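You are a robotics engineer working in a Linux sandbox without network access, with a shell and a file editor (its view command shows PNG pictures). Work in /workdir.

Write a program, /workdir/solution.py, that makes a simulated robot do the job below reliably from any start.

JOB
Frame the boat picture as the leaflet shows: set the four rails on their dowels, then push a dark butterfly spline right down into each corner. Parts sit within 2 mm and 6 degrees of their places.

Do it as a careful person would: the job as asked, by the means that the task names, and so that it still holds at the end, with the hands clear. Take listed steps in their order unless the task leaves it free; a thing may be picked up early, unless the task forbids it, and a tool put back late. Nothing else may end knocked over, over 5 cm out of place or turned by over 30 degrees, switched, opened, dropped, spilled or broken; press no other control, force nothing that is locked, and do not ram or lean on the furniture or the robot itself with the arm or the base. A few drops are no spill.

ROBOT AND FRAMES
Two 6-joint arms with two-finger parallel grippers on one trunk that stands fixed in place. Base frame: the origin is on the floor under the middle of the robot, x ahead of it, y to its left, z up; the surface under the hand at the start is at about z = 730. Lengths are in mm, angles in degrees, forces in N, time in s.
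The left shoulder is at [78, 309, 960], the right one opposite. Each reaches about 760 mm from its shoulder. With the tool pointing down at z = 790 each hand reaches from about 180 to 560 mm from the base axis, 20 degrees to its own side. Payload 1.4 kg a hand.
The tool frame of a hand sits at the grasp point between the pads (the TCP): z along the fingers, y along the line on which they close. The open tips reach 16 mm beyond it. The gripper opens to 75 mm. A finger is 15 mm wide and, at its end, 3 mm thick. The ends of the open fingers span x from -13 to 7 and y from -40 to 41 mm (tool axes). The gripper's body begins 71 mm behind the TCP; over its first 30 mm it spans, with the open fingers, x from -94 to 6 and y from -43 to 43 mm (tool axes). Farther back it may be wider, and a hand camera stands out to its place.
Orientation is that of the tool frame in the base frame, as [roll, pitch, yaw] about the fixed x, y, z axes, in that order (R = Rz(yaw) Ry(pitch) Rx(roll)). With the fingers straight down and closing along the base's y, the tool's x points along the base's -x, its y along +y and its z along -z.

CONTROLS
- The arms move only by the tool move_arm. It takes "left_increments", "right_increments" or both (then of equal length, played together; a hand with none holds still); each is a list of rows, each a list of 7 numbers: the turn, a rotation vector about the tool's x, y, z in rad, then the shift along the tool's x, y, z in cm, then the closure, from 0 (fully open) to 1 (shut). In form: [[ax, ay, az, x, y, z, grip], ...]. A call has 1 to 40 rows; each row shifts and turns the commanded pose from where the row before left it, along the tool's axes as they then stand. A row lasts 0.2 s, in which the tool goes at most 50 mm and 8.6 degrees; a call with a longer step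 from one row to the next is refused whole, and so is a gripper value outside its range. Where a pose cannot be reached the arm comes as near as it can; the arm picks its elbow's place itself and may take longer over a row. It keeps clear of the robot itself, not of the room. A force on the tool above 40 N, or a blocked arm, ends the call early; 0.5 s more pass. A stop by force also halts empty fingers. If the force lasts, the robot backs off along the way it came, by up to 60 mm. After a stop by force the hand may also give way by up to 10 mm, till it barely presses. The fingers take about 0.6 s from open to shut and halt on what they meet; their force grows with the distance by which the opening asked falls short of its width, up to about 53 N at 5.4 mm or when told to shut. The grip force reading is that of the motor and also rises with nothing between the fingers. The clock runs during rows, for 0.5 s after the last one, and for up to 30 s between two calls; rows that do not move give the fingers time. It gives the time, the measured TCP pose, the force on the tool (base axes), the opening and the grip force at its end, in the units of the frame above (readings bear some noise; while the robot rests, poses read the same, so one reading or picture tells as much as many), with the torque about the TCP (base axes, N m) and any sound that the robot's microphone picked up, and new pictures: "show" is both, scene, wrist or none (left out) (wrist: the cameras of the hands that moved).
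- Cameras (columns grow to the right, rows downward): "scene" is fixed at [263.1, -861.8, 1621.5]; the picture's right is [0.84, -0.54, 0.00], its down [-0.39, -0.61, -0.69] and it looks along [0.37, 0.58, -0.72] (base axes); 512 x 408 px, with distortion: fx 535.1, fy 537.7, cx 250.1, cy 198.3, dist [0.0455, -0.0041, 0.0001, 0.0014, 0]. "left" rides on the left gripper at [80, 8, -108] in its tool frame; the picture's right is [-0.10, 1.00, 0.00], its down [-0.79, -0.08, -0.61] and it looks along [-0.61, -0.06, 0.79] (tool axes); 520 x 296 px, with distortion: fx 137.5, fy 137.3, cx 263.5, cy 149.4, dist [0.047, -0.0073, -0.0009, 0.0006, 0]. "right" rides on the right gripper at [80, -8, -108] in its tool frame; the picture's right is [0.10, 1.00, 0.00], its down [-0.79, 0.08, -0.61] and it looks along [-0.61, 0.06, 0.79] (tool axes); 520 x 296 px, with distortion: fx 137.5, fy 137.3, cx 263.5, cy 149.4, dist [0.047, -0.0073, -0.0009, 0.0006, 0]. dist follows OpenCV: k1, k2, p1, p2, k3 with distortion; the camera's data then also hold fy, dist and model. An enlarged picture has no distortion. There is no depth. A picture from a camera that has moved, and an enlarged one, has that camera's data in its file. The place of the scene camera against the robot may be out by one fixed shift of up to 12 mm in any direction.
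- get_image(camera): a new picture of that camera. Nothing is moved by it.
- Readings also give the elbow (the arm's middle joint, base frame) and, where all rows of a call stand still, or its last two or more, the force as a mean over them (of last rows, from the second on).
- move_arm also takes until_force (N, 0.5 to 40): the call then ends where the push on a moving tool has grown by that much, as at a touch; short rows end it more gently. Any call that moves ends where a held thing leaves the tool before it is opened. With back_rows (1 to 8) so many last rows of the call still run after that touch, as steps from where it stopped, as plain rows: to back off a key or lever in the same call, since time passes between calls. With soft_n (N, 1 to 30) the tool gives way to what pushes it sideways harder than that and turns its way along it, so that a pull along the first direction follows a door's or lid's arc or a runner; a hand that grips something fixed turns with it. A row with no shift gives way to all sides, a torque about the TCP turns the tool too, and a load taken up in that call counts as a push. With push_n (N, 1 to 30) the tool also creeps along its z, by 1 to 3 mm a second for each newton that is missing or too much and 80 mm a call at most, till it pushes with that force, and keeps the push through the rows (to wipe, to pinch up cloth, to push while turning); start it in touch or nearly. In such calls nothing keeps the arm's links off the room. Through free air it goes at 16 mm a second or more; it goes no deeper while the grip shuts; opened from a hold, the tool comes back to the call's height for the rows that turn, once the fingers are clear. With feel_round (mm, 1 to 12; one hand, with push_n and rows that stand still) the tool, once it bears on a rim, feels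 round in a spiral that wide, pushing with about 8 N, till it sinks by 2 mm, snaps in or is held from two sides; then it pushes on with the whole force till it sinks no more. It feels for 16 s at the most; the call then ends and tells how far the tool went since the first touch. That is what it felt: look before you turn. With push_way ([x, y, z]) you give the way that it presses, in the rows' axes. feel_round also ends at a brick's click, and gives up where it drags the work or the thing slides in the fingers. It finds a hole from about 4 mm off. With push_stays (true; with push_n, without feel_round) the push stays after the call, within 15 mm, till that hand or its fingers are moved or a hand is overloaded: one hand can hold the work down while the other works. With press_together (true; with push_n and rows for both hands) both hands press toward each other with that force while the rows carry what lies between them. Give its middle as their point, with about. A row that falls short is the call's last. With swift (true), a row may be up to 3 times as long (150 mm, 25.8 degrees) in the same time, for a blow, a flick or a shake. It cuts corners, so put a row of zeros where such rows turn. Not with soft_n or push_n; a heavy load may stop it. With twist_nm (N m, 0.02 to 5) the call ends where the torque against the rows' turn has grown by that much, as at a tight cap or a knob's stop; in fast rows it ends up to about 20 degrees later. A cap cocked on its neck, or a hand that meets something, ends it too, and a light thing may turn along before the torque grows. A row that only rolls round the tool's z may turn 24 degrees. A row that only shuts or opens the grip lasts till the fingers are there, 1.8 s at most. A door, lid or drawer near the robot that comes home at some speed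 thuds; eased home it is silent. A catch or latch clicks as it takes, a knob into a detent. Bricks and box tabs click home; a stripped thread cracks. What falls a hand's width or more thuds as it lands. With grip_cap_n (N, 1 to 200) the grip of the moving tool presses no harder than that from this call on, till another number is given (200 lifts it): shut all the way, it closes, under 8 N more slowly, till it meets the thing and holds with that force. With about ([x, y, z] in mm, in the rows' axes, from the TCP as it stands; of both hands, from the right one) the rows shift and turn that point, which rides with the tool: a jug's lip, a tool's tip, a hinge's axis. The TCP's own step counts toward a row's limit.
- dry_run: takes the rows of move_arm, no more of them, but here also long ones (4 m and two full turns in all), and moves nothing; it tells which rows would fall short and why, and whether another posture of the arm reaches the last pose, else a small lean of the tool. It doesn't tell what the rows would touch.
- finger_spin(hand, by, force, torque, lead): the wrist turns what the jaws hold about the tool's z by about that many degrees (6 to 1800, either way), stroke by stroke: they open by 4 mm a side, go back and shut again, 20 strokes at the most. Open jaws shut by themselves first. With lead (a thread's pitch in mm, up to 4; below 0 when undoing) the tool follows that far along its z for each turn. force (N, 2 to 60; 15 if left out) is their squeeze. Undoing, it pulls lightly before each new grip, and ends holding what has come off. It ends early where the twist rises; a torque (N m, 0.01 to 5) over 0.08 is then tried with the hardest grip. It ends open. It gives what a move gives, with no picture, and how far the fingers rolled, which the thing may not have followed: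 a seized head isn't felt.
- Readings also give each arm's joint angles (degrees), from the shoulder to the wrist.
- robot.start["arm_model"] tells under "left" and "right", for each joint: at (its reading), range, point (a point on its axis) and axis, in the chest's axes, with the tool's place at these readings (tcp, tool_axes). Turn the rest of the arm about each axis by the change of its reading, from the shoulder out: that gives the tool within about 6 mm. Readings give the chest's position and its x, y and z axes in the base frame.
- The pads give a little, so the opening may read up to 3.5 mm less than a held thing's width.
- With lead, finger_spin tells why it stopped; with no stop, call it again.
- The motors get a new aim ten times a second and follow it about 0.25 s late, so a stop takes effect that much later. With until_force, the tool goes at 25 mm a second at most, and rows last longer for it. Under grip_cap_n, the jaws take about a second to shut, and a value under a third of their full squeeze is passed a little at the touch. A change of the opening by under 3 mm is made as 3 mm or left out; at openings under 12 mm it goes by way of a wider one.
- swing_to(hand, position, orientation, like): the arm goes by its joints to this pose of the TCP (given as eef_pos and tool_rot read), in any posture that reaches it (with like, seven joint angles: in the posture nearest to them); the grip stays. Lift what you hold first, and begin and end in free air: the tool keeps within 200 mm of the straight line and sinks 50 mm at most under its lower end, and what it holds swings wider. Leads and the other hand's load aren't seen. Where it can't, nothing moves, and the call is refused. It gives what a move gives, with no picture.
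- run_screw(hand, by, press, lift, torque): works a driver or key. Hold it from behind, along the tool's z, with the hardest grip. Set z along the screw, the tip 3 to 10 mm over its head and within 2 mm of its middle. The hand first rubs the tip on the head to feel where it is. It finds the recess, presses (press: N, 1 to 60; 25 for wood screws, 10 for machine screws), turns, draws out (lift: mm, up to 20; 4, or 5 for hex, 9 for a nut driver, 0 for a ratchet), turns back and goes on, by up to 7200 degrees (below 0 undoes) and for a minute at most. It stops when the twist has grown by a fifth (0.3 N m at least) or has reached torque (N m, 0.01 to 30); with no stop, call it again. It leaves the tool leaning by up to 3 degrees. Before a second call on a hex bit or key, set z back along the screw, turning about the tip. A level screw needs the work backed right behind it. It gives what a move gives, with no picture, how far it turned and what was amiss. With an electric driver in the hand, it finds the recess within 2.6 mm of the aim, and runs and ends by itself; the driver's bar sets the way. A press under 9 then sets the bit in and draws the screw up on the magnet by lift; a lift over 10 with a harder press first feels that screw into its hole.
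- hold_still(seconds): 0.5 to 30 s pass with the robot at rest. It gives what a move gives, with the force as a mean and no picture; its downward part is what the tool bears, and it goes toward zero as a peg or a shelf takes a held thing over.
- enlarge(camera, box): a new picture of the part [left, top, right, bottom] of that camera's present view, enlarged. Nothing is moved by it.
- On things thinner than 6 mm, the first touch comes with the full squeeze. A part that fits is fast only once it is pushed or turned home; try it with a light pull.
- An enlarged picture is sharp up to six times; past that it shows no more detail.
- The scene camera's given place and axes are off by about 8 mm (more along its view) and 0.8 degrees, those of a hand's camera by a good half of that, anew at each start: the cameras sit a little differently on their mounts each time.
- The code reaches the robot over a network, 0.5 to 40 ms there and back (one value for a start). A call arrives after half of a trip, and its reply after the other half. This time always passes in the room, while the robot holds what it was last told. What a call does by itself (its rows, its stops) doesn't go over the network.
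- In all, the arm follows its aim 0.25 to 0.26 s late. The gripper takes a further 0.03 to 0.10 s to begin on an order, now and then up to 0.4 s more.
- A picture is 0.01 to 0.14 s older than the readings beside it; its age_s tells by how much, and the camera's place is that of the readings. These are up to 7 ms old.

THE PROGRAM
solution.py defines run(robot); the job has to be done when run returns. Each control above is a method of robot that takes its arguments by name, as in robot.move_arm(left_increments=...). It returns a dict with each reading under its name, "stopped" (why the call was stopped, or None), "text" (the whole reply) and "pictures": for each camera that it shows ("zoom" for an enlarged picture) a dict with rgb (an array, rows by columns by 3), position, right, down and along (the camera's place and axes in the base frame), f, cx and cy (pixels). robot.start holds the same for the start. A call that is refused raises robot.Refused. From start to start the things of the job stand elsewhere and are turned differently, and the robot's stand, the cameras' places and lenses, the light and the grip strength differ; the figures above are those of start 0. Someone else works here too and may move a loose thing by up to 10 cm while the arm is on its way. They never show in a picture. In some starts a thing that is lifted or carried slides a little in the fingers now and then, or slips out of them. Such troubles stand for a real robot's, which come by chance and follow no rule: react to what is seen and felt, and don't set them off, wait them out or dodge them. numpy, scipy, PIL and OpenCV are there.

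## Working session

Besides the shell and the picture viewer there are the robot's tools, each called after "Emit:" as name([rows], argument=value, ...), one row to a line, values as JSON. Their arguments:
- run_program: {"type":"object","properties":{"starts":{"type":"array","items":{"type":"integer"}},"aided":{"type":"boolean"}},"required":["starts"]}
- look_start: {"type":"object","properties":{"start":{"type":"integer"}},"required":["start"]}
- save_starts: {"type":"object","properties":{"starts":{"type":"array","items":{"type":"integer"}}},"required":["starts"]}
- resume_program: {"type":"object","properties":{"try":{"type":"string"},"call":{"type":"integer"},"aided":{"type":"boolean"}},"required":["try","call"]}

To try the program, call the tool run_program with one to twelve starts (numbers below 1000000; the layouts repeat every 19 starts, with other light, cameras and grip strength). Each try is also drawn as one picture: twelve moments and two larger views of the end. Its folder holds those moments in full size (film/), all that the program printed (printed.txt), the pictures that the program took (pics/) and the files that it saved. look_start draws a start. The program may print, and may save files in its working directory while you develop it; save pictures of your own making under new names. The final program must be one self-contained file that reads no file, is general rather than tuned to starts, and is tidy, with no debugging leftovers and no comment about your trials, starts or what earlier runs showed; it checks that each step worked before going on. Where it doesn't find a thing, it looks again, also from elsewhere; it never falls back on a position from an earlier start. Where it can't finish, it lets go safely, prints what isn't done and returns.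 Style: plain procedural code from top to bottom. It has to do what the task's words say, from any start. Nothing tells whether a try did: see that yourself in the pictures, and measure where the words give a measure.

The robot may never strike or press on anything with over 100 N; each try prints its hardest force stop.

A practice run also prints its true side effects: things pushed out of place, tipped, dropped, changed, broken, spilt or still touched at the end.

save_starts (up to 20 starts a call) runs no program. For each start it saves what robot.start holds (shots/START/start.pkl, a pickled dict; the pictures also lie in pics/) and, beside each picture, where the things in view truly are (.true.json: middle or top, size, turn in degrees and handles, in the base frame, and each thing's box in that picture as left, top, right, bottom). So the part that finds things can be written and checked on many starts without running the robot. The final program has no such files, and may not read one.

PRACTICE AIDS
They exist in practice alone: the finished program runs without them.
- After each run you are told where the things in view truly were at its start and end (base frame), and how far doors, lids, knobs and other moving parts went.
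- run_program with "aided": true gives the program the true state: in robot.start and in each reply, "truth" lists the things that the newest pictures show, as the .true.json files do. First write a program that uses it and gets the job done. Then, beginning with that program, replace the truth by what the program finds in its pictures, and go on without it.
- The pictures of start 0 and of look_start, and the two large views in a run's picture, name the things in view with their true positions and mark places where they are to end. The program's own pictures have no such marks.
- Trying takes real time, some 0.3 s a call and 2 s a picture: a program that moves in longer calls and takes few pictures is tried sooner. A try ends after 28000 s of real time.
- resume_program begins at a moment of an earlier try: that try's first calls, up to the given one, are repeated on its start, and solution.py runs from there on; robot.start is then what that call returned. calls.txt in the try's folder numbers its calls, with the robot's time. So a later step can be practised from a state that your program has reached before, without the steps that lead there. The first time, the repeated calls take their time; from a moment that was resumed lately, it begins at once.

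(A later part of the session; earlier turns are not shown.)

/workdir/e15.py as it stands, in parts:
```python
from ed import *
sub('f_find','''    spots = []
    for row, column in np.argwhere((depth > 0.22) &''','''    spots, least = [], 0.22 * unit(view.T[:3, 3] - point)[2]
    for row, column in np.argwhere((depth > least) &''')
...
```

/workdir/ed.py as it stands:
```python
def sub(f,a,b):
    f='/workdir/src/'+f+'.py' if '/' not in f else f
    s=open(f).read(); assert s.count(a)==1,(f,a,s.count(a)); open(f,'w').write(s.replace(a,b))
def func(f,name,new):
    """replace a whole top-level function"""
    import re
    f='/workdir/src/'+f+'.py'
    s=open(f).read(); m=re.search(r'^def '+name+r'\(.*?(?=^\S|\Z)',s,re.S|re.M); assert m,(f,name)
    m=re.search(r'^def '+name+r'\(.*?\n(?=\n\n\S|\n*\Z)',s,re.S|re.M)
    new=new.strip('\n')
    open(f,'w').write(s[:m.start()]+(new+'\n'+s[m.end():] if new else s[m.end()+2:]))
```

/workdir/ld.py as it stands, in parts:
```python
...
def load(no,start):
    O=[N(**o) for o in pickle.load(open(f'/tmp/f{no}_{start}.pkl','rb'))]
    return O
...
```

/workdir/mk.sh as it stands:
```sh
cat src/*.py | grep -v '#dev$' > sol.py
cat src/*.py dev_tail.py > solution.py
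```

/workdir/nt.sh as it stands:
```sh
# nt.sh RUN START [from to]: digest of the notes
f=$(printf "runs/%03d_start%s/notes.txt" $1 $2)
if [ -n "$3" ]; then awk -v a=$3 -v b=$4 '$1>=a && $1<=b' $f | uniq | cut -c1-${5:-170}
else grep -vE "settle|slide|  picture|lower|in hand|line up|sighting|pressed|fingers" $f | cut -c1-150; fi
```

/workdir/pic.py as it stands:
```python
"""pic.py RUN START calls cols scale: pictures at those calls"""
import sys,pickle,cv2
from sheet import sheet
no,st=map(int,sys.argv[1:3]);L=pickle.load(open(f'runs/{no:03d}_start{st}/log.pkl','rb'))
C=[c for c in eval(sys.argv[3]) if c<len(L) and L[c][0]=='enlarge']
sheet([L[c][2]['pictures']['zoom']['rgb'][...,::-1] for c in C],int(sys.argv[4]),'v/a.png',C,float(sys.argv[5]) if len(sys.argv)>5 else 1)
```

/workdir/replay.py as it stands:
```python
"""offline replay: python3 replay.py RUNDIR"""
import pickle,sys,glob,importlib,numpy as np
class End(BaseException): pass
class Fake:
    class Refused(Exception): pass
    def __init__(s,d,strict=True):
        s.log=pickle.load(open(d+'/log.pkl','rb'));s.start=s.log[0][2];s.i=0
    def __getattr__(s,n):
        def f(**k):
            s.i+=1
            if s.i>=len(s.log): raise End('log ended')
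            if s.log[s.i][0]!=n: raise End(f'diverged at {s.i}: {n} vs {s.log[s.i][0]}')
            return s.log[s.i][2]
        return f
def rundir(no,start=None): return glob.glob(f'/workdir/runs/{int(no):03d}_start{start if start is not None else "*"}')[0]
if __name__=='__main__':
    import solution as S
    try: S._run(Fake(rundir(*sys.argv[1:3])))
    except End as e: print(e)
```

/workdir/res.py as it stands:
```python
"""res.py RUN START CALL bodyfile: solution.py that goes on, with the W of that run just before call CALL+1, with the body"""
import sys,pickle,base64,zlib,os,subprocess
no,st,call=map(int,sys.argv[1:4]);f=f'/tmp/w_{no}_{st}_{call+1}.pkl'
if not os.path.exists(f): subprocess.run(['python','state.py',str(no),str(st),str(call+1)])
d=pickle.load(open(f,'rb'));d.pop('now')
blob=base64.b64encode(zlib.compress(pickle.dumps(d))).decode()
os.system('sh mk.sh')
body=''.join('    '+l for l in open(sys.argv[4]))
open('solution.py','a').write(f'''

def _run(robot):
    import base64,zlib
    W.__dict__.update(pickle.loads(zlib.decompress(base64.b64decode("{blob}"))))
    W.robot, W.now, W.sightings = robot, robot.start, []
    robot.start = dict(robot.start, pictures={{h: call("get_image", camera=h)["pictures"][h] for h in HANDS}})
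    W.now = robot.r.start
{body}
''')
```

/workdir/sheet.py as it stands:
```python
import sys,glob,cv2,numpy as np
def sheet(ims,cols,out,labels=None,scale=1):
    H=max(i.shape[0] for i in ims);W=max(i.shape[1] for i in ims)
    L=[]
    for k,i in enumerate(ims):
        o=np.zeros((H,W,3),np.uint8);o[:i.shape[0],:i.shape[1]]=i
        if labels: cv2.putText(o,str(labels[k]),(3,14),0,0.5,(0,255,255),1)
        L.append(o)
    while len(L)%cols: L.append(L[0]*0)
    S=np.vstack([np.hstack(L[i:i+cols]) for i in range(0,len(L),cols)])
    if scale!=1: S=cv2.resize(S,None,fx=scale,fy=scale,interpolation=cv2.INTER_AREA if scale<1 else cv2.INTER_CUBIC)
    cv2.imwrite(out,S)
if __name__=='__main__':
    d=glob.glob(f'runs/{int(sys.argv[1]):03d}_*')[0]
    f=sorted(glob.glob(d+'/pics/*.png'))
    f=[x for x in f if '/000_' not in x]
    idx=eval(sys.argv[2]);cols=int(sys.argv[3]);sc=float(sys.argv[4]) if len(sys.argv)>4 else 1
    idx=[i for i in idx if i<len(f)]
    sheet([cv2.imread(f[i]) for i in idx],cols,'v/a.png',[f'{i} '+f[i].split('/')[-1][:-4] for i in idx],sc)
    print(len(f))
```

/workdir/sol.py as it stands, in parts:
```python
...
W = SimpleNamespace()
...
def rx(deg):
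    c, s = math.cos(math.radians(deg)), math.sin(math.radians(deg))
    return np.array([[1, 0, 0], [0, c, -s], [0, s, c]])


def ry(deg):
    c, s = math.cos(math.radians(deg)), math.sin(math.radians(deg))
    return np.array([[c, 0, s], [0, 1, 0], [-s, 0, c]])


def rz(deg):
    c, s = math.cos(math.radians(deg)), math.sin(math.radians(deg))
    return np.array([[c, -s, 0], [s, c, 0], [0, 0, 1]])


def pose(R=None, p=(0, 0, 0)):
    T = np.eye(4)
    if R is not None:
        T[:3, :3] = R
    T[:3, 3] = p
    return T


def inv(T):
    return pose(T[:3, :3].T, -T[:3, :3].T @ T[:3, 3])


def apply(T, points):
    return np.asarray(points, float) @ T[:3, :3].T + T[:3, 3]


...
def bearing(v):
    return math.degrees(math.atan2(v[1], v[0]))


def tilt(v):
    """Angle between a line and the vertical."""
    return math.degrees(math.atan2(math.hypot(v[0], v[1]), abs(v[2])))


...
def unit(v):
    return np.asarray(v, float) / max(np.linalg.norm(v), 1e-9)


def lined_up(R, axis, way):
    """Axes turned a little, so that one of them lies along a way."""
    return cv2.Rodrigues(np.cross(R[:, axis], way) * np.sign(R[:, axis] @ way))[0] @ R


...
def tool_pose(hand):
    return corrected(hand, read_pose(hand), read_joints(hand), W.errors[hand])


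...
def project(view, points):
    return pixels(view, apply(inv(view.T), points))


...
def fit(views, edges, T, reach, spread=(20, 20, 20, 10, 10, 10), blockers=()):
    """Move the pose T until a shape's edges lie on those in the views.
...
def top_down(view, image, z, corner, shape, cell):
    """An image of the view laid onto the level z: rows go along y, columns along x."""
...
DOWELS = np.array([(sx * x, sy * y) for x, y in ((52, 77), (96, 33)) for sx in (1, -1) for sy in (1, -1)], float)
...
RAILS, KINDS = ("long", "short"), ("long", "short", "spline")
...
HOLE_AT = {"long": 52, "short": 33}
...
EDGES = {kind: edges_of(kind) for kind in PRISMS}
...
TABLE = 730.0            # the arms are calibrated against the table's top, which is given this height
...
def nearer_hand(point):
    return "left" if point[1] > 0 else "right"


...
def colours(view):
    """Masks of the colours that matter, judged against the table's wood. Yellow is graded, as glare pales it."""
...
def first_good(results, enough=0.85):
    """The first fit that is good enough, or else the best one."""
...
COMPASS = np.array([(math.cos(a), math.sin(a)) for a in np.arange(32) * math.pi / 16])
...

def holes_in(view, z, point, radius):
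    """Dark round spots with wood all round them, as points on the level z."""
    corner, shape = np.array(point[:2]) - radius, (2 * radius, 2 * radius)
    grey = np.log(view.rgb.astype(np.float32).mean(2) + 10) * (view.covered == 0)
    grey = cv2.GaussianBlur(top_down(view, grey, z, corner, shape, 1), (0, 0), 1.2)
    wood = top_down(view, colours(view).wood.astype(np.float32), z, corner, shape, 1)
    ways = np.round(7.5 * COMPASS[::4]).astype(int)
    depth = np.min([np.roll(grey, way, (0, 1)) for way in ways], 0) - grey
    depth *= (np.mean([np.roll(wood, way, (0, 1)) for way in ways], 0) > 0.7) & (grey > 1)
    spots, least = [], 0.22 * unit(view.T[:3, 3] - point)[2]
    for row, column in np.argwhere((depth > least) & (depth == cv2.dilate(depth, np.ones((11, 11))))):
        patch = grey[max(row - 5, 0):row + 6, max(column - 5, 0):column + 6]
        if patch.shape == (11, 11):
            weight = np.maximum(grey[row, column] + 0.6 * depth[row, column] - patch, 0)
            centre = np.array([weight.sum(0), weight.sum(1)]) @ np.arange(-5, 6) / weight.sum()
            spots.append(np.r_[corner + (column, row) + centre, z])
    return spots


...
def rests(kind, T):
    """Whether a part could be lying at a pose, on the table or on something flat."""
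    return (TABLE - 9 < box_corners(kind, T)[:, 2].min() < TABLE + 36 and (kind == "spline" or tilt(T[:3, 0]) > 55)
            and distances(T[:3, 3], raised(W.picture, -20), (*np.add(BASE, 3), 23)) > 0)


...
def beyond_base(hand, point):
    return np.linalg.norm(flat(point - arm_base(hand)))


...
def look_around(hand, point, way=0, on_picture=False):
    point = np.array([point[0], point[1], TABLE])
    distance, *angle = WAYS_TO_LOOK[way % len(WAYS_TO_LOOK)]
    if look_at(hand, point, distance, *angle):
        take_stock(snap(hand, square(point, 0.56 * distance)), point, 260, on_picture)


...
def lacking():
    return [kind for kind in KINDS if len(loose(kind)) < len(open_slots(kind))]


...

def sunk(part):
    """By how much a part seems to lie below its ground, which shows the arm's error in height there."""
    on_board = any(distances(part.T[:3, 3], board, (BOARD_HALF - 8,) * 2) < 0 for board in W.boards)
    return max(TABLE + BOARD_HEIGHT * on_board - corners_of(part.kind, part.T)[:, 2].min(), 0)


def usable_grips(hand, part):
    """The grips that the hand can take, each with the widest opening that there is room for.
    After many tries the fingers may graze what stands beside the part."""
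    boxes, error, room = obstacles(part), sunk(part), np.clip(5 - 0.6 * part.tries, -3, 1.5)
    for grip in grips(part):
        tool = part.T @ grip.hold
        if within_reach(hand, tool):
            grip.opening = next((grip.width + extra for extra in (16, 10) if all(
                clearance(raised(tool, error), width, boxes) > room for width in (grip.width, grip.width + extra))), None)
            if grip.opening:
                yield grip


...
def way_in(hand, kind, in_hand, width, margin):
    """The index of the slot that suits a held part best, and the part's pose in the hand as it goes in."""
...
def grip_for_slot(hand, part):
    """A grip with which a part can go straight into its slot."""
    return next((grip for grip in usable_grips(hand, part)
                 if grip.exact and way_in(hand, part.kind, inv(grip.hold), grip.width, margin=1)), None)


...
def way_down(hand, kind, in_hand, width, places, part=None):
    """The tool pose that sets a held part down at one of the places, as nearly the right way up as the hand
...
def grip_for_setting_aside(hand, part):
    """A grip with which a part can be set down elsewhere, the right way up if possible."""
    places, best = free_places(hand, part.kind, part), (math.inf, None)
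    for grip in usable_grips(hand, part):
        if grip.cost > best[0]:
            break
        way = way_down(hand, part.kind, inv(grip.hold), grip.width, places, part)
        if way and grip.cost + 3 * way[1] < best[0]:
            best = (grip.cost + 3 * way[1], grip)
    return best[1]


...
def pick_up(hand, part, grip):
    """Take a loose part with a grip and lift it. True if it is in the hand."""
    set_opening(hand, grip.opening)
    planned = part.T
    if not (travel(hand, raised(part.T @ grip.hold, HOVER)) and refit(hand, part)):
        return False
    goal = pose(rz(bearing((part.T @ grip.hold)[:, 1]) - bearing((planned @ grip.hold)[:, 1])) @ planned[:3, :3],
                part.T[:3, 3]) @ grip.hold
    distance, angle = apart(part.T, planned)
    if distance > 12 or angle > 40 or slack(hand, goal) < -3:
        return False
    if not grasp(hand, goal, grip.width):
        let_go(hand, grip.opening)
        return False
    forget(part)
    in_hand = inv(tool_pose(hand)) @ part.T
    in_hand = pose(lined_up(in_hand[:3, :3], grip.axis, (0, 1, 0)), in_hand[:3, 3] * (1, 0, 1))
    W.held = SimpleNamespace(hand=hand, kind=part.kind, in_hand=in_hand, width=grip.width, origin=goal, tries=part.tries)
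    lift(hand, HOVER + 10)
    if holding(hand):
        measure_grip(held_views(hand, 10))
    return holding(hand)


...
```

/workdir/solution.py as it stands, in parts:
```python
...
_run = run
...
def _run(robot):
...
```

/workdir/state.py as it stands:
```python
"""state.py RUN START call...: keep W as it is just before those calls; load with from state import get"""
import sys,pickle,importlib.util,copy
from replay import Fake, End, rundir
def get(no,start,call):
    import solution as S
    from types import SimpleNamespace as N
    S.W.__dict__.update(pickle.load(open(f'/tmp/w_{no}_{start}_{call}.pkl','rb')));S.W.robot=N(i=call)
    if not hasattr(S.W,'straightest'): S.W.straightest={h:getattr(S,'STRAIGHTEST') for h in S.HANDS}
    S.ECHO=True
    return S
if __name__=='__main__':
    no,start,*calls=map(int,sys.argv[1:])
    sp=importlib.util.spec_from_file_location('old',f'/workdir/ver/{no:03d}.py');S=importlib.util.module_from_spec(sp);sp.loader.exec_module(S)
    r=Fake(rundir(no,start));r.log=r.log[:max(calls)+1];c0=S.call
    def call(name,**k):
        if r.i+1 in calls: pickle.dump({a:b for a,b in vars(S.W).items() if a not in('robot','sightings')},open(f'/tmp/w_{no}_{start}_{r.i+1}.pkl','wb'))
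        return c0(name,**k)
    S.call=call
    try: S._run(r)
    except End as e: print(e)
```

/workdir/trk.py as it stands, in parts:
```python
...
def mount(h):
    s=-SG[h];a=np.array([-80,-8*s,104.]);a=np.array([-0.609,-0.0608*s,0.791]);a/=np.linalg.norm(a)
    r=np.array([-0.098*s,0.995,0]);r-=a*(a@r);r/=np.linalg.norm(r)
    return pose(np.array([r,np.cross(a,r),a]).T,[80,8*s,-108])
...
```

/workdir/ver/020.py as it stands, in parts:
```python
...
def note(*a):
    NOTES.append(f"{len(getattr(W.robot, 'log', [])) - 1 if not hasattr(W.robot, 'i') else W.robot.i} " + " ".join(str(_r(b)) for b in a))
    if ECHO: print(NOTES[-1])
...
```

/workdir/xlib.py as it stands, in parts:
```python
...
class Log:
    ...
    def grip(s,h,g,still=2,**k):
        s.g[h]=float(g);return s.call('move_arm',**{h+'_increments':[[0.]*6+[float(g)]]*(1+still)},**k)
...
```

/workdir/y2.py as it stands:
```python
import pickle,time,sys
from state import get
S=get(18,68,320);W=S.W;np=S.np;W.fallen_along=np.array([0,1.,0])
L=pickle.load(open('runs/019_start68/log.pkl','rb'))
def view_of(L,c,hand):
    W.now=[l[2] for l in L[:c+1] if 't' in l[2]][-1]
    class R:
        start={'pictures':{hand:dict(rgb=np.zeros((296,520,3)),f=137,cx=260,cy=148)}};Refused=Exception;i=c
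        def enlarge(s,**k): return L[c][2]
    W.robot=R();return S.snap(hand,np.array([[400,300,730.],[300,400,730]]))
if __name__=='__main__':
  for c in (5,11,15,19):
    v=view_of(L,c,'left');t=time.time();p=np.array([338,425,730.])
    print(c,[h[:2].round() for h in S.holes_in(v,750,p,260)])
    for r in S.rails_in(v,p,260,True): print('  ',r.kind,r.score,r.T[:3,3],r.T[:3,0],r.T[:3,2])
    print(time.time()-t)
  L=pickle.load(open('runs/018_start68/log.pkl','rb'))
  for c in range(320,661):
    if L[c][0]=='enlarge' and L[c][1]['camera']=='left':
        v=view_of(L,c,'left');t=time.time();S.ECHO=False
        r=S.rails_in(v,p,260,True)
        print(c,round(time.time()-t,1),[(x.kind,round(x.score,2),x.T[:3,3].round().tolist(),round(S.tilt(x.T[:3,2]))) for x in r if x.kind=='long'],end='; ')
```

Emit:
resume_program(try="018_start68", call=319)

```text
start 68: the program ran to its end; ended at 1305 s after 657 calls; force stops 0; side effects: none; picture: runs/020_start68/film.png
truly, at the start (base frame, mm): boat picture middle [630.0, 65.0, 744.0], turned 17.0 degrees; long rail middle [668.0, 417.0, 745.0], turned -64.0 degrees; short rail middle [535.0, 384.0, 746.0], turned -96.0 degrees; butterfly spline middle [464.0, 464.0, 751.0], turned 63.0 degrees; butterfly spline middle [445.0, 296.0, 751.0], turned 15.0 degrees; long rail middle [615.0, -239.0, 746.0], turned 77.0 degrees; short rail middle [531.0, -260.0, 746.0], turned 71.0 degrees; butterfly spline middle [416.0, -68.0, 741.0], turned -111.0 degrees; butterfly spline middle [464.0, -226.0, 751.0], turned -18.0 degrees; left rail board middle [531.0, 394.0, 734.0], turned -99.0 degrees; right rail board middle [537.0, -222.0, 734.0], turned -103.0 degrees
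truly, at the end (base frame, mm): boat picture middle [390.0, 53.0, 744.0], turned 52.0 degrees; long rail middle [450.0, 5.0, 751.0], turned 51.0 degrees; short rail middle [450.0, 129.0, 751.0], turned 142.0 degrees; butterfly spline middle [390.0, 172.0, 756.0], turned 7.0 degrees; butterfly spline middle [506.0, 80.0, 756.0], turned 96.0 degrees; long rail middle [330.0, 101.0, 751.0], turned -129.0 degrees; short rail middle [330.0, -22.0, 751.0], turned -39.0 degrees; butterfly spline middle [389.0, -66.0, 756.0], turned 6.0 degrees; butterfly spline middle [273.0, 27.0, 756.0], turned -83.0 degrees; left rail board middle [531.0, 394.0, 734.0], turned -99.0 degrees; right rail board middle [537.0, -222.0, 734.0], turned -103.0 degrees
[('long', 0), ('long', 1), ('short', 0), ('short', 1), ('spline', 0), ('spline', 1), ('spline', 2), ('spline', 3)]
calls 658 cpu 78 t 1305.0
```

```bash
cd /workdir; sh nt.sh 20 68 | head -50; sh nt.sh 20 68 15 50 | grep "in hand\|settle"; python pic.py 20 68 "list(range(0,62))" 4 0.6
```

```text
12     rail? long 0.71 278 [538.3, 366.8, 745.9] 0.56
12     rail? short 0.96 324 [540.0, 385.2, 747.0] 0.62
12     rail? long 0.74 284 [542.1, 404.0, 747.0] 0.61
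14     rail? long 0.74 271 [541.3, 367.7, 737.8] 2.97
19     rail? long 0.83 238 [523.8, -277.7, 749.4] 1.7
19     rail? short 0.87 280 [533.8, -259.9, 745.1] 0.53
23     rail? short 0.9 244 [535.2, -261.0, 744.8] 0.22
23     rail? long 0.68 219 [543.4, -244.2, 739.5] 4.3
23     rail? long 0.94 381 [618.9, -239.5, 744.3] 0.15
25     rail? long 0.7 273 [529.0, -280.5, 743.8] 1.41
25     rail? short 0.88 299 [534.8, -262.6, 744.8] 0.84
25     rail? long 0.69 256 [542.0, -246.0, 741.3] 2.55
25     rail? long 0.88 360 [618.2, -241.3, 744.5] 0.66
27     rail? long 0.73 281 [528.2, -279.9, 744.9] 0.7
27     rail? short 0.98 326 [534.6, -261.4, 744.7] 0.72
27     rail? long 0.76 290 [540.9, -243.3, 744.6] 0.67
27     rail? long 0.94 352 [619.2, -238.4, 743.0] 0.42
29     rail? long 0.75 291 [543.7, -272.9, 719.7] 21.22
29     rail? short 0.91 298 [532.5, -264.9, 744.8] 1.21
29     rail? long 0.71 286 [555.7, -240.4, 719.4] 25.32
29     rail? long 0.98 369 [617.6, -243.3, 742.0] 0.31
34     rail? long 0.76 275 [544.6, 367.3, 729.3] 17.27
34     rail? short 0.88 300 [538.9, 385.9, 745.5] 0.76
34     rail? long 0.75 294 [547.6, 401.5, 731.7] 16.44
37     rail? long 0.73 285 [532.9, -281.5, 733.4] 6.4
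37     rail? short 0.88 318 [534.4, -263.5, 744.1] 0.64
37     rail? long 0.72 281 [548.1, -252.3, 726.5] 23.2
37     rail? long 0.92 367 [618.0, -242.7, 743.6] 0.37
40     rail? long 0.81 309 [453.5, 5.8, 729.3] 15.35
40     rail? long 0.76 278 [328.6, 105.2, 728.5] 11.08
40 survey [['spline', 464.0, -226.0, 751.0, 0.99], ['short', 533.0, -261.0, 745.0, 0.99], ['spline', 444.0, 297.0, 752.0, 0.98], ['short', 536.0, 385.
44   refit long [0.83, 270, [617.0, -241.6, 744.3], [-1.5, -0.9, 2.3, -1.3, -0.1, 0.0]]
44 pick right long [617.0, -241.6, 744.3] 12.5 44.0 [6.6, 0.5, -13.3, 2.9, -32.3, -0.8]
48   refit long [1.0, 314, [616.6, -237.9, 744.0], [-3.5, -1.2, -0.2, -0.2, 0.4, 0.2]]
55   shut 27.0 28.0 [1.1, 0.4, 0.8] [-10.9, -0.7, 2.2]
63 set down [280.0, -375.0, 738.4] 5.74
73   refit long [1.0, 317, [279.0, -374.9, 738.0], [0.9, 0.3, -0.7, 0.7, 0.2, 0.1]]
73 pick right long [279.0, -374.9, 738.0] 2.0 44.0 [-3.7, -0.0, -13.2, 0.0, 0.0, 0.0]
77   refit long [0.96, 286, [280.5, -372.2, 736.8], [3.1, -0.5, -1.2, -0.1, -0.3, 0.2]]
84   shut 27.0 28.0 [-0.3, 1.2, -0.7] [3.0, -1.8, 0.5]
87 put in long 0
108 inspect long 0 0.96 281 [0.13, -0.2, -0.06] [0.1, -0.0, -0.1, -0.4, -0.1, 0.0] 34.93
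112     rail? long 0.9 282 [523.1, -278.1, 747.2] 1.18
112     rail? long 0.88 274 [522.7, -278.0, 747.5] 1.29
112     rail? short 0.96 336 [533.2, -260.8, 744.9] 0.2
112     rail? long 0.72 282 [537.1, -241.8, 746.3] 0.7
116     rail? short 0.96 230 [534.9, -261.3, 745.3] 0.47
116     rail? long 0.69 205 [547.2, -242.8, 735.7] 16.85
120     rail? long 0.82 312 [523.0, -283.1, 747.0] 1.2
120     rail? short 0.96 318 [530.9, -264.4, 745.9] 1.04
48       settle [0.4, -9.6, 27.7] 0.9 [0.4, -3.7, 25.2] [-4.5, 0.7, 2.0]
49       settle [2.1, -0.4, 1.9] 0.22 [1.4, 6.5, 0.3] [-3.1, 0.0, 1.4]
50       settle [-0.0, 0.2, -2.1] 0.13 [0.2, 6.7, -0.7] [5.7, -0.5, 0.0]
```

View /workdir/v/a.png

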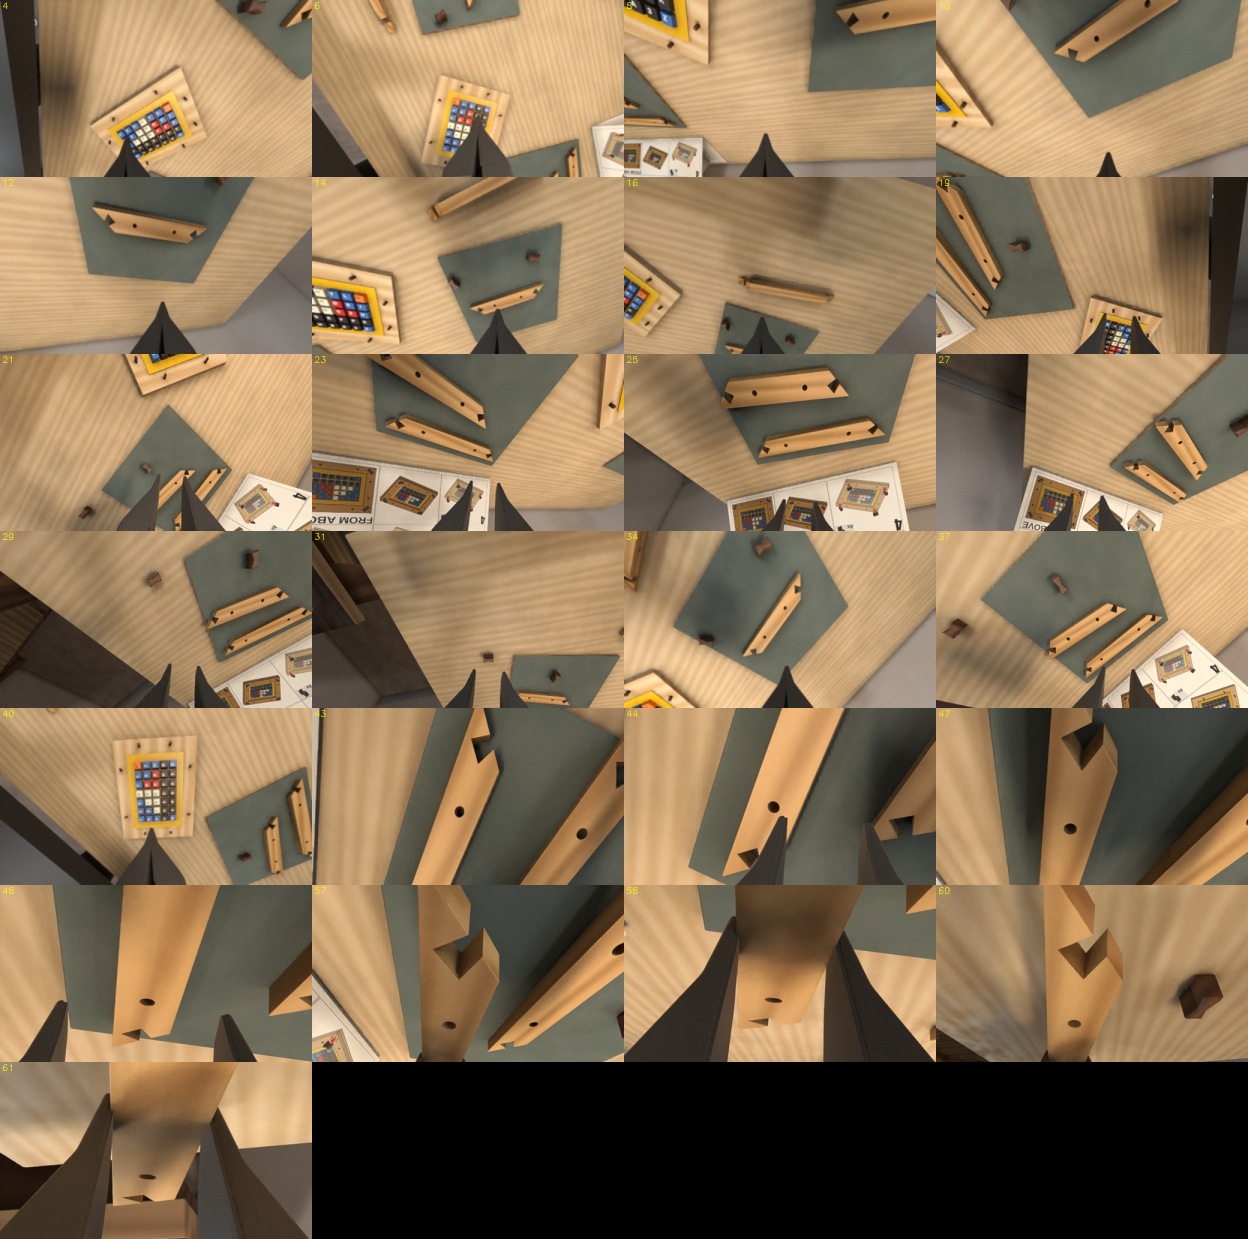

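```bash
cd /workdir; sh nt.sh 20 68 | grep -v "rail? short" | awk '$1>120' | grep -v "rail? long.*\[5[2-5]" | head -30
```

```text
125     rail? long 0.69 198 [351.8, -63.0, 708.4] 35.16
145     rail? long 0.96 318 [332.2, 104.0, 748.3] 3.64
145 survey [['spline', 464.0, -226.0, 751.0, 0.99], ['short', 533.0, -261.0, 745.0, 0.99], ['spline', 444.0, 297.0, 752.0, 0.98], ['spline', 464.0, 46
166     rail? long 0.8 301 [452.3, 5.6, 736.9] 9.04
180     rail? long 0.85 316 [450.7, 8.5, 735.9] 9.71
183     rail? long 0.68 191 [457.3, 2.5, 749.5] 57.73
183     rail? long 0.97 373 [332.6, 100.9, 750.5] 0.19
183 survey [['spline', 464.0, -226.0, 751.0, 0.99], ['short', 533.0, -261.0, 745.0, 0.99], ['spline', 444.0, 297.0, 752.0, 0.98], ['spline', 464.0, 46
187     rail? long 0.9 356 [336.0, 109.6, 757.1] 7.12
197     rail? long 0.71 270 [339.1, 424.7, 744.3] 89.72
197     rail? long 0.68 203 [312.0, 458.5, 765.5] 38.3
212 survey [['spline', 464.0, -226.0, 751.0, 0.99], ['spline', 444.0, 297.0, 752.0, 0.98], ['spline', 464.0, 465.0, 752.0, 1.0], ['spline', 381.0, -37
216   refit long [0.94, 219, [337.2, 425.0, 745.0], [0.3, -0.7, 1.9, 0.4, -0.2, -0.5]]
216 pick left long [337.2, 425.0, 745.0] 25.0 30.0 [2.8, 18.9, 2.0, 100.0, -0.7, -0.6]
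220   refit long [0.9, 236, [337.0, 424.1, 743.9], [-1.0, 1.1, 0.1, -0.3, 0.3, 1.0]]
226   shut 13.1 14.0 [0.8, 1.1, -0.2] [1.1, -0.1, -0.3]
235 set down [300.0, 425.0, 745.5] 51.19
245     rail? long 0.97 278 [310.4, 430.6, 737.5] 8.95
248   refit long [0.98, 319, [309.6, 429.4, 738.5], [-0.6, 1.1, 1.1, 9.1, 2.0, 0.4]]
248 pick left long [309.6, 429.4, 738.5] 0.0 44.0 [-2.3, -0.0, -12.7, 0.0, 0.0, -0.0]
252   refit long [0.97, 267, [309.3, 431.6, 736.5], [1.9, -0.8, -2.0, 0.6, -0.2, 0.2]]
259   shut 27.0 28.0 [-0.4, -0.4, 0.3] [-2.8, -3.3, 4.1]
262 put in long 1
289 inspect long 1 0.95 261 [0.1, -0.71, -0.01] [-0.1, 0.0, -0.4, 0.4, -0.4, -0.0] 27.46
292   refit short [0.99, 234, [536.3, 383.5, 746.2], [-0.5, 3.3, -1.0, 0.4, 0.1, -0.0]]
292 pick left short [536.3, 383.5, 746.2] 0.0 44.0 [-2.4, -0.0, -12.7, 0.0, 0.0, -0.0]
296   refit short [0.97, 243, [537.3, 386.3, 746.3], [2.9, -0.8, 0.1, 0.5, -0.2, 0.2]]
302   shut 27.0 28.0 [-0.6, -0.3, -0.2] [7.8, 2.8, 1.7]
305 put in short 1
354 inspect short 1 0.96 239 [0.11, -0.22, -0.13] [0.1, 0.0, -0.2, 0.0, -0.1, -0.0] 27.63
```

```bash
cd /workdir; cat > e17.py <<'E'
from ed import *
sub('g_plan','''def sunk(part):''','''def squeezed(in_hand, axis):
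    """A part's pose in the hand once the pads have centred it and squared it up."""
    return pose(lined_up(in_hand[:3, :3], axis, (0, 1, 0)), in_hand[:3, 3] * (1, 0, 1))


def sunk(part):''')
sub('g_plan','''            if grip.opening:
                yield grip''','''            if grip.opening:
                grip.in_hand = squeezed(inv(grip.hold), grip.axis)
                yield grip''')
sub('g_plan','way_in(hand, part.kind, inv(grip.hold), grip.width, margin=1)','way_in(hand, part.kind, grip.in_hand, grip.width, margin=1)')
sub('g_plan','way_down(hand, part.kind, inv(grip.hold), grip.width, places, part)','way_down(hand, part.kind, grip.in_hand, grip.width, places, part)')
sub('h_do','''    in_hand = inv(tool_pose(hand)) @ part.T
    in_hand = pose(lined_up(in_hand[:3, :3], grip.axis, (0, 1, 0)), in_hand[:3, 3] * (1, 0, 1))
    W.held = SimpleNamespace(hand=hand, kind=part.kind, in_hand=in_hand, width=grip.width, origin=goal, tries=part.tries)
''','''    W.held = SimpleNamespace(hand=hand, kind=part.kind, in_hand=squeezed(inv(tool_pose(hand)) @ part.T, grip.axis),
                             width=grip.width, origin=goal, tries=part.tries)
''')
E
python e17.py; cat > b3.py <<'E'
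W.fallen_along = np.zeros(3)
known=list(W.parts)
for point in ((341,427),(380,370)):
  for way in range(8):
    W.parts=list(known)
    look_around('left',point,way,True)
    c=tool_pose('left')@W.mount['left'];r=np.r_[point,730]-c[:3,3]
    note('way',way,np.linalg.norm(r),tilt(r),bearing(r),[(p.kind,p.score) for p in W.parts if all(p is not k for k in known)])
E
python res.py 18 68 319 b3.py
```

```text
(no output)
```

Emit:
resume_program(try="018_start68", call=319)

```text
start 68: the program ran to its end; ended at 572 s after 34 calls; force stops 0; side effects: none; picture: runs/021_start68/film.png
truly, at the start (base frame, mm): boat picture middle [630.0, 65.0, 744.0], turned 17.0 degrees; long rail middle [668.0, 417.0, 745.0], turned -64.0 degrees; short rail middle [535.0, 384.0, 746.0], turned -96.0 degrees; butterfly spline middle [464.0, 464.0, 751.0], turned 63.0 degrees; butterfly spline middle [445.0, 296.0, 751.0], turned 15.0 degrees; long rail middle [615.0, -239.0, 746.0], turned 77.0 degrees; short rail middle [531.0, -260.0, 746.0], turned 71.0 degrees; butterfly spline middle [416.0, -68.0, 741.0], turned -111.0 degrees; butterfly spline middle [464.0, -226.0, 751.0], turned -18.0 degrees; left rail board middle [531.0, 394.0, 734.0], turned -99.0 degrees; right rail board middle [537.0, -222.0, 734.0], turned -103.0 degrees
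truly, at the end (base frame, mm): boat picture middle [390.0, 53.0, 744.0], turned 52.0 degrees; long rail middle [337.0, 424.0, 744.0], turned 90.0 degrees; short rail middle [535.0, 384.0, 746.0], turned -96.0 degrees; butterfly spline middle [464.0, 464.0, 751.0], turned 63.0 degrees; butterfly spline middle [445.0, 296.0, 751.0], turned 15.0 degrees; long rail middle [615.0, -239.0, 746.0], turned 77.0 degrees; short rail middle [531.0, -260.0, 746.0], turned 71.0 degrees; butterfly spline middle [382.0, -377.0, 742.0], turned -102.0 degrees; butterfly spline middle [464.0, -226.0, 751.0], turned -18.0 degrees; left rail board middle [531.0, 394.0, 734.0], turned -99.0 degrees; right rail board middle [537.0, -222.0, 734.0], turned -103.0 degrees
calls 35 cpu 5 t 571.7
```

```bash
cd /workdir; grep -v "rail? short" runs/021_start68/notes.txt | grep -v "rail? long.*\[5[2-5]"; python pic.py 21 68 "list(range(0,62))" 4 0.6
```

```text
4 way 0 339.58 1.83 -56.36 []
6 way 1 341.13 10.46 62.78 []
8 way 2 251.8 38.17 23.92 []
10 way 3 251.46 48.1 83.4 []
12     rail? long 0.72 272 [339.2, 425.4, 744.0] 89.77
12 way 4 251.56 48.21 -34.84 [['long', 0.72]]
14 way 5 340.88 18.19 83.68 []
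16 way 6 339.91 21.02 -6.98 []
18     rail? long 0.72 289 [338.4, 426.2, 744.4] 89.29
18 way 7 282.6 47.38 -8.36 [['long', 0.72]]
20 way 0 338.52 1.8 89.95 []
22 way 1 340.98 18.36 -17.82 [['spline', 0]]
24 way 2 250.76 38.37 11.96 [['spline', 0]]
26 way 3 250.56 48.13 72.06 []
28 way 4 252.25 48.31 -46.78 []
30 way 5 339.74 21.03 -15.67 [['spline', 0], ['spline', 0]]
32 way 6 342.47 15.63 61.0 []
34     rail? long 0.79 297 [339.3, 425.9, 745.1] 89.91
34 way 7 281.37 46.91 44.12 [['long', 0.79], ['spline', 0]]
```

View /workdir/v/a.png

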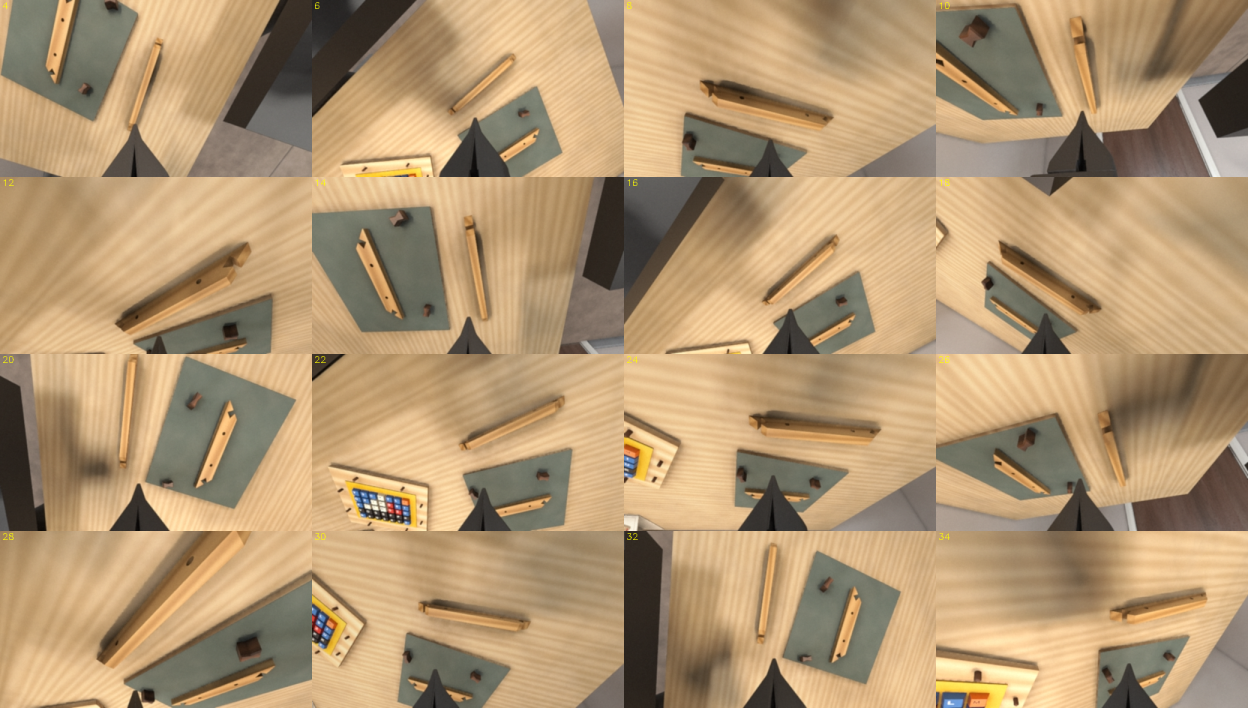

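```bash
cd /workdir; sh mk.sh; cat > y3.py <<'E'
from y2 import *
import cv2
from sheet import sheet
ims=[];L=pickle.load(open('runs/021_start68/log.pkl','rb'))
for c in (8,24,30,28):
    v=view_of(L,c,'left');p=np.array([338,425,730.]);radius=130;z=750
    corner, shape = np.array(p[:2]) - radius, (2 * radius, 2 * radius)
    grey = np.log(v.rgb.astype(np.float32).mean(2) + 10) * (v.covered == 0)
    grey = cv2.GaussianBlur(S.top_down(v, grey, z, corner, shape, 1), (0, 0), 1.2)
    wood = S.top_down(v, S.colours(v).wood.astype(np.float32), z, corner, shape, 1)
    ways = np.round(7.5 * S.COMPASS[::4]).astype(int)
    depth = np.min([np.roll(grey, way, (0, 1)) for way in ways], 0) - grey
    w=np.mean([np.roll(wood, way, (0, 1)) for way in ways], 0)
    print(c,v.f,[(int(r+corner[1]),int(k+corner[0]),round(float(depth[r,k]),2),round(float(w[r,k]),2)) for r,k in np.argwhere((depth > 0.08) & (depth == cv2.dilate(depth, np.ones((11, 11)))))])
    print(S.holes_in(v,750,p,260))
    ims+=[S.top_down(v,v.rgb[...,::-1].copy(),z,corner,shape,1),cv2.cvtColor((wood*255).astype(np.uint8),8),cv2.cvtColor(np.clip(depth*600,0,255).astype(np.uint8),8)]
sheet(ims,6,'v/a.png',None,.8)
E
timeout 500 python y3.py
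```

```text
8 249.6 [(301, 459, 0.13, 0.12), (302, 426, 0.11, 0.12), (306, 442, 0.3, 0.0), (333, 319, 0.22, 1.0), (340, 347, 0.13, 1.0), (373, 328, 0.34, 0.88), (475, 329, 0.16, 1.0), (506, 327, 0.41, 1.0)]
[array([532. , 317.4, 750. ]), array([319.9, 333.3, 750. ]), array([538. , 352.8, 750. ]), array([328.1, 373.4, 750. ]), array([327.3, 506.5, 750. ])]
24 216.4 [(299, 428, 0.15, 0.38), (302, 459, 0.16, 0.12), (306, 445, 0.21, 0.0), (342, 346, 0.14, 1.0), (348, 322, 0.1, 1.0), (374, 329, 0.27, 1.0), (456, 452, 0.11, 0.0), (467, 457, 0.17, 0.0), (475, 329, 0.11, 1.0), (506, 328, 0.39, 1.0)]
[array([328.9, 373.3, 750. ]), array([328.2, 505.8, 750. ])]
30 246.8 [(303, 448, 0.19, 0.0), (304, 388, 0.12, 0.62), (328, 393, 0.09, 0.56), (333, 330, 0.23, 1.0), (363, 399, 0.11, 0.57), (388, 404, 0.09, 0.55), (466, 459, 0.08, 0.0), (474, 330, 0.1, 1.0), (510, 330, 0.33, 1.0), (517, 341, 0.11, 1.0)]
[array([528.6, 316.1, 750. ]), array([328.9, 333.7, 750. ]), array([330. , 510.1, 750. ])]
28 283.7 [(312, 438, 0.15, 0.0), (347, 327, 0.12, 1.0), (467, 451, 0.19, 0.0), (477, 330, 0.22, 1.0)]
[array([539. , 349.6, 750. ]), array([547. , 415.9, 750. ]), array([548.9, 452.5, 750. ]), array([330.1, 477.2, 750. ])]
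```

View /workdir/v/a.png

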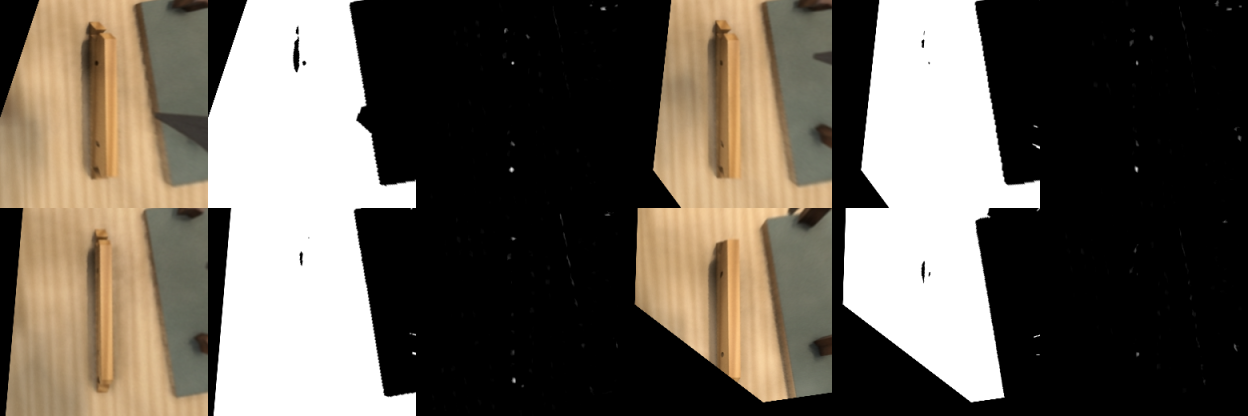

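```bash
cd /workdir; cat > e18.py <<'E'
from ed import *
sub('f_find','def holes_in(view, z, point, radius):','def holes_in(view, z, point, radius, contrast):')
sub('f_find','''    spots, least = [], 0.22 * unit(view.T[:3, 3] - point)[2]
    for row, column in np.argwhere((depth > least) &''','''    spots = []
    for row, column in np.argwhere((depth > contrast) &''')
func('f_find','rails_in','''
def rail_at(view, kind, middle, yaw, any_roll):
    """The best fit of a rail whose holes lie on either side of a point. Rolled poses are tried if level ones fit poorly."""
    best = None
    for rolls in ((0,), (-14, 14), (-90, -65, -35, 35, 65, 90) * any_roll):
        turns = [rz(yaw + turn) @ rx(roll) for turn in (0, 180) for roll in rolls]
        best = first_good([best] + [fit([view], EDGES[kind], pose(R, middle - 7 * R[:, 2]), 4.5)
                                    for R in turns if R[:, 2] @ unit(view.T[:3, 3] - middle) > 0.25], 1)
        if best and (best.score > 0.85 or best.score < 0.45 and not any_roll):
            break
    return best


def rails_in(view, point, radius, on_picture):
    """The rails whose two holes show in a view, the best first. Those that an earlier search
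    missed are also looked for by faint holes and on their sides."""
    missed = set(lacking()) & set(RAILS) if on_picture or W.surveys > 1 else set()
    spots = holes_in(view, TABLE + 20, point, radius, 0.09 if missed else 0.22)
    found, eye = [], view.T[:3, 3]
    dowels = apply(W.picture, np.c_[DOWELS, np.full(8, 10)])
    for (a, b), kind in itertools.product(itertools.combinations(spots, 2), missed or RAILS):
        at_dowels = all(np.linalg.norm(dowels - hole, axis=1).min() < 15 for hole in (a, b))
        middle = eye + ((a + b) / 2 - eye) * 2 * HOLE_AT[kind] / np.linalg.norm(a - b)
        if (at_dowels and not on_picture or not TABLE - 5 < middle[2] < TABLE + 57
                or beyond_base(nearer_hand(middle), middle) > 700):
            continue
        best = rail_at(view, kind, middle, bearing(a - b), kind in missed)
        if best is None or best.hits < 150 or not rests(kind, best.T):
            continue
        holes = project(view, apply(best.T, [(sign * HOLE_AT[kind], 0, 7) for sign in (1, -1)]))
        off = np.linalg.norm(holes[:, None] - project(view, np.array([a, b])), axis=2).min(1).max()
        on_side = tilt(best.T[:3, 2]) > 45
        if best.score > 0.73 + 0.12 * at_dowels - 0.07 * on_side and off < 2.5 * view.f / np.linalg.norm(middle - eye):
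            note("    rail?", kind, best.score, best.hits, best.T[:3, 3], tilt(best.T[:3, 2])) if missed else None  #dev
            # Top and bottom look alike; a rail that fell on its side has rolled rather than swapped ends.
            swapped = on_side and best.T[:3, 0] @ W.fallen_along < 0
            found.append(SimpleNamespace(kind=kind, T=best.T @ pose(ry(180 * swapped)), score=best.score, tries=0))
    return sorted(found, key=lambda part: -part.score)
''')
sub('f_find','missed or RAILS):','RAILS):')
E
python e18.py; sh mk.sh; cat > y5.py <<'E'
from y2 import *
L=pickle.load(open('runs/021_start68/log.pkl','rb'));p=np.array([338,425,730.]);S.ECHO=False
for c in range(4,35,2):
    v=view_of(L,c,'left');t=time.time();r=S.rails_in(v,p,260,True)
    print(c,len(S.holes_in(v,750,p,260,.09)),round(time.time()-t,1),[(x.kind,round(x.score,2),x.T[:3,3].round().tolist(),round(S.tilt(x.T[:3,2]))) for x in r])
L=pickle.load(open('runs/020_start68/log.pkl','rb'))
for c in (4,6,40,145,183):
    v=view_of(L,c,L[c][1]['camera']);t=time.time();p=W.picture[:3,3];r=S.rails_in(v,p,260,True)
    print(c,len(S.holes_in(v,750,p,260,.09)),round(time.time()-t,1),[(x.kind,round(x.score,2),x.T[:3,3].round().tolist(),round(S.tilt(x.T[:3,2]))) for x in r])
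E
timeout 560 python y5.py
```

```text
4 4 0.2 [('short', 0.99, [535.0, 386.0, 743.0], 1)]
6 4 0.0 []
8 7 0.3 [('long', 0.71, [340.0, 426.0, 744.0], 90)]
10 5 0.1 [('short', 0.98, [541.0, 389.0, 741.0], 2)]
12 5 0.8 [('long', 0.72, [339.0, 425.0, 744.0], 90)]
14 6 0.5 [('short', 0.97, [537.0, 385.0, 742.0], 1), ('long', 0.74, [540.0, 404.0, 740.0], 1), ('long', 0.73, [537.0, 369.0, 739.0], 1)]
16 8 0.4 [('short', 0.85, [537.0, 385.0, 744.0], 1), ('long', 0.81, [340.0, 426.0, 744.0], 89)]
18 8 0.5 [('short', 0.95, [540.0, 386.0, 743.0], 2), ('long', 0.76, [538.0, 367.0, 743.0], 2), ('long', 0.72, [338.0, 426.0, 744.0], 89)]
20 5 0.4 [('short', 0.93, [535.0, 385.0, 744.0], 0)]
22 7 0.0 []
24 5 0.5 [('long', 0.78, [340.0, 426.0, 744.0], 90)]
26 5 0.3 [('short', 0.96, [541.0, 390.0, 743.0], 2)]
28 6 0.7 [('long', 0.89, [525.0, 372.0, 751.0], 5), ('short', 0.86, [537.0, 385.0, 746.0], 1)]
30 6 0.0 []
32 6 0.4 [('short', 0.94, [537.0, 386.0, 743.0], 1)]
34 7 1.1 [('long', 0.79, [339.0, 426.0, 745.0], 90)]
4 8 1.1 []
6 8 0.8 []
40 16 2.7 []
145 16 1.4 [('long', 0.96, [332.0, 104.0, 748.0], 4)]
183 18 6.3 [('long', 0.97, [333.0, 101.0, 751.0], 0)]
```

```bash
cd /workdir; cat > e19.py <<'E'
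from ed import *
sub('f_find','''            # Top and bottom look alike; a rail that fell on its side has rolled rather than swapped ends.
            swapped = on_side and best.T[:3, 0] @ W.fallen_along < 0
            found.append(SimpleNamespace(kind=kind, T=best.T @ pose(ry(180 * swapped)), score=best.score, tries=0))
''','''            # Top and bottom look alike, but a rail that fell on its side has rolled rather than swapped ends.
            T = best.T @ pose(ry(180 * (on_side and best.T[:3, 0] @ W.fallen_along < 0)))
            # A long rail's half also fits a short rail, so in doubt the short one wins.
            found.append(SimpleNamespace(kind=kind, T=T, score=best.score - 0.08 * (kind == "long"), tries=0))
''')
E
python e19.py; sh mk.sh; cat > y6.py <<'E'
import sys,glob,pickle,gc
import solution as S, numpy as np
from replay import Fake,End
W=S.W
sp=S.spot_picture;bm=S.best_match;lp=S.locate_picture
for d in sys.argv[1:]:
    r=Fake(d);r.log=r.log[:52];gc.collect();out=[];M=[]
    def best_match(*a):
        x=bm(*a);M.append(x[0]);return x
    def locate(view,lean,anywhere):
        res=lp(view,lean,anywhere);g=sp(view)
        if res: out.append(f"{M[-1]:.0f}/{res.score:.2f}/"+('-' if g is None else f"{np.linalg.norm((g-res.T)[:2,3]):.0f}"))
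        else: out.append(f"{M[-1]:.0f}/none")
        return res
    S.best_match=best_match;S.locate_picture=locate
    try: S._run(r)
    except End as e: pass
    print(d[5:],*out,flush=True);del r;W.__dict__.clear()
E
timeout 560 python y6.py runs/018_start{9,15,17,57,68} runs/017_start{45,39,48,32,37,31}
```

```text
018_start9 877/0.87/3 698/none
018_start15 1681/0.91/1 1355/0.91/6 1207/0.91/4 1283/0.88/2 1340/0.93/3 1225/0.92/1 1392/0.88/1 1287/0.91/2 1302/0.91/0 1449/0.88/1 1420/0.84/0 1267/0.79/1 1488/0.87/1
018_start17 1072/0.91/2 655/0.80/2 1073/0.91/1 1377/0.94/1 1538/0.89/1 1261/0.90/2 1209/0.87/2
018_start57 1453/0.96/3 1469/0.91/5 1215/none
018_start68 865/0.90/1 758/0.85/3 1213/0.85/4 1313/0.87/0 1141/0.78/1 1505/0.89/1 1403/0.84/2
017_start45 1105/0.90/3 1616/0.92/1 1033/0.89/2 1275/0.95/1 1461/0.93/1 1412/0.92/1 1367/0.93/2 1331/0.91/0 1443/0.91/0 1243/0.89/5 1428/0.83/2 1236/0.86/2 1547/0.91/0
017_start39 973/0.95/6 1289/0.94/6 1349/0.95/2 1279/0.93/0 1352/0.92/2 1451/0.90/2 1382/0.95/0 1239/0.94/3 1542/0.91/1 1400/0.95/1 1217/0.89/1 1434/0.92/1 1440/0.94/0
017_start48 1145/0.93/1 864/0.95/1 1206/0.93/1 1319/0.92/1 1298/0.95/1 1398/0.94/2 1307/0.95/2
017_start32 1063/0.93/1 1282/0.91/2 1461/0.93/1 1487/0.88/1 1288/0.83/2 1464/0.85/0 1358/0.92/1 1309/0.91/1 1345/0.91/2 1363/0.93/1 1224/0.87/0 1466/0.90/1 1456/0.96/1
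017_start37 1418/0.91/1 1198/0.88/7 1291/0.86/5 1256/0.87/1 1363/0.88/1 1365/0.93/2 1269/0.92/3 927/none 1011/0.93/10 1317/0.96/1 1316/0.87/2 1333/0.87/1 1393/0.93/1
017_start31 1219/0.97/1 1468/0.92/2 1246/0.85/1 1358/0.93/1 1242/0.91/4 1372/0.89/1 1114/none 1116/none 1166/0.94/6 1416/0.93/1 1246/0.83/4 1427/0.84/0 1358/0.91/1 1423/0.93/2
```

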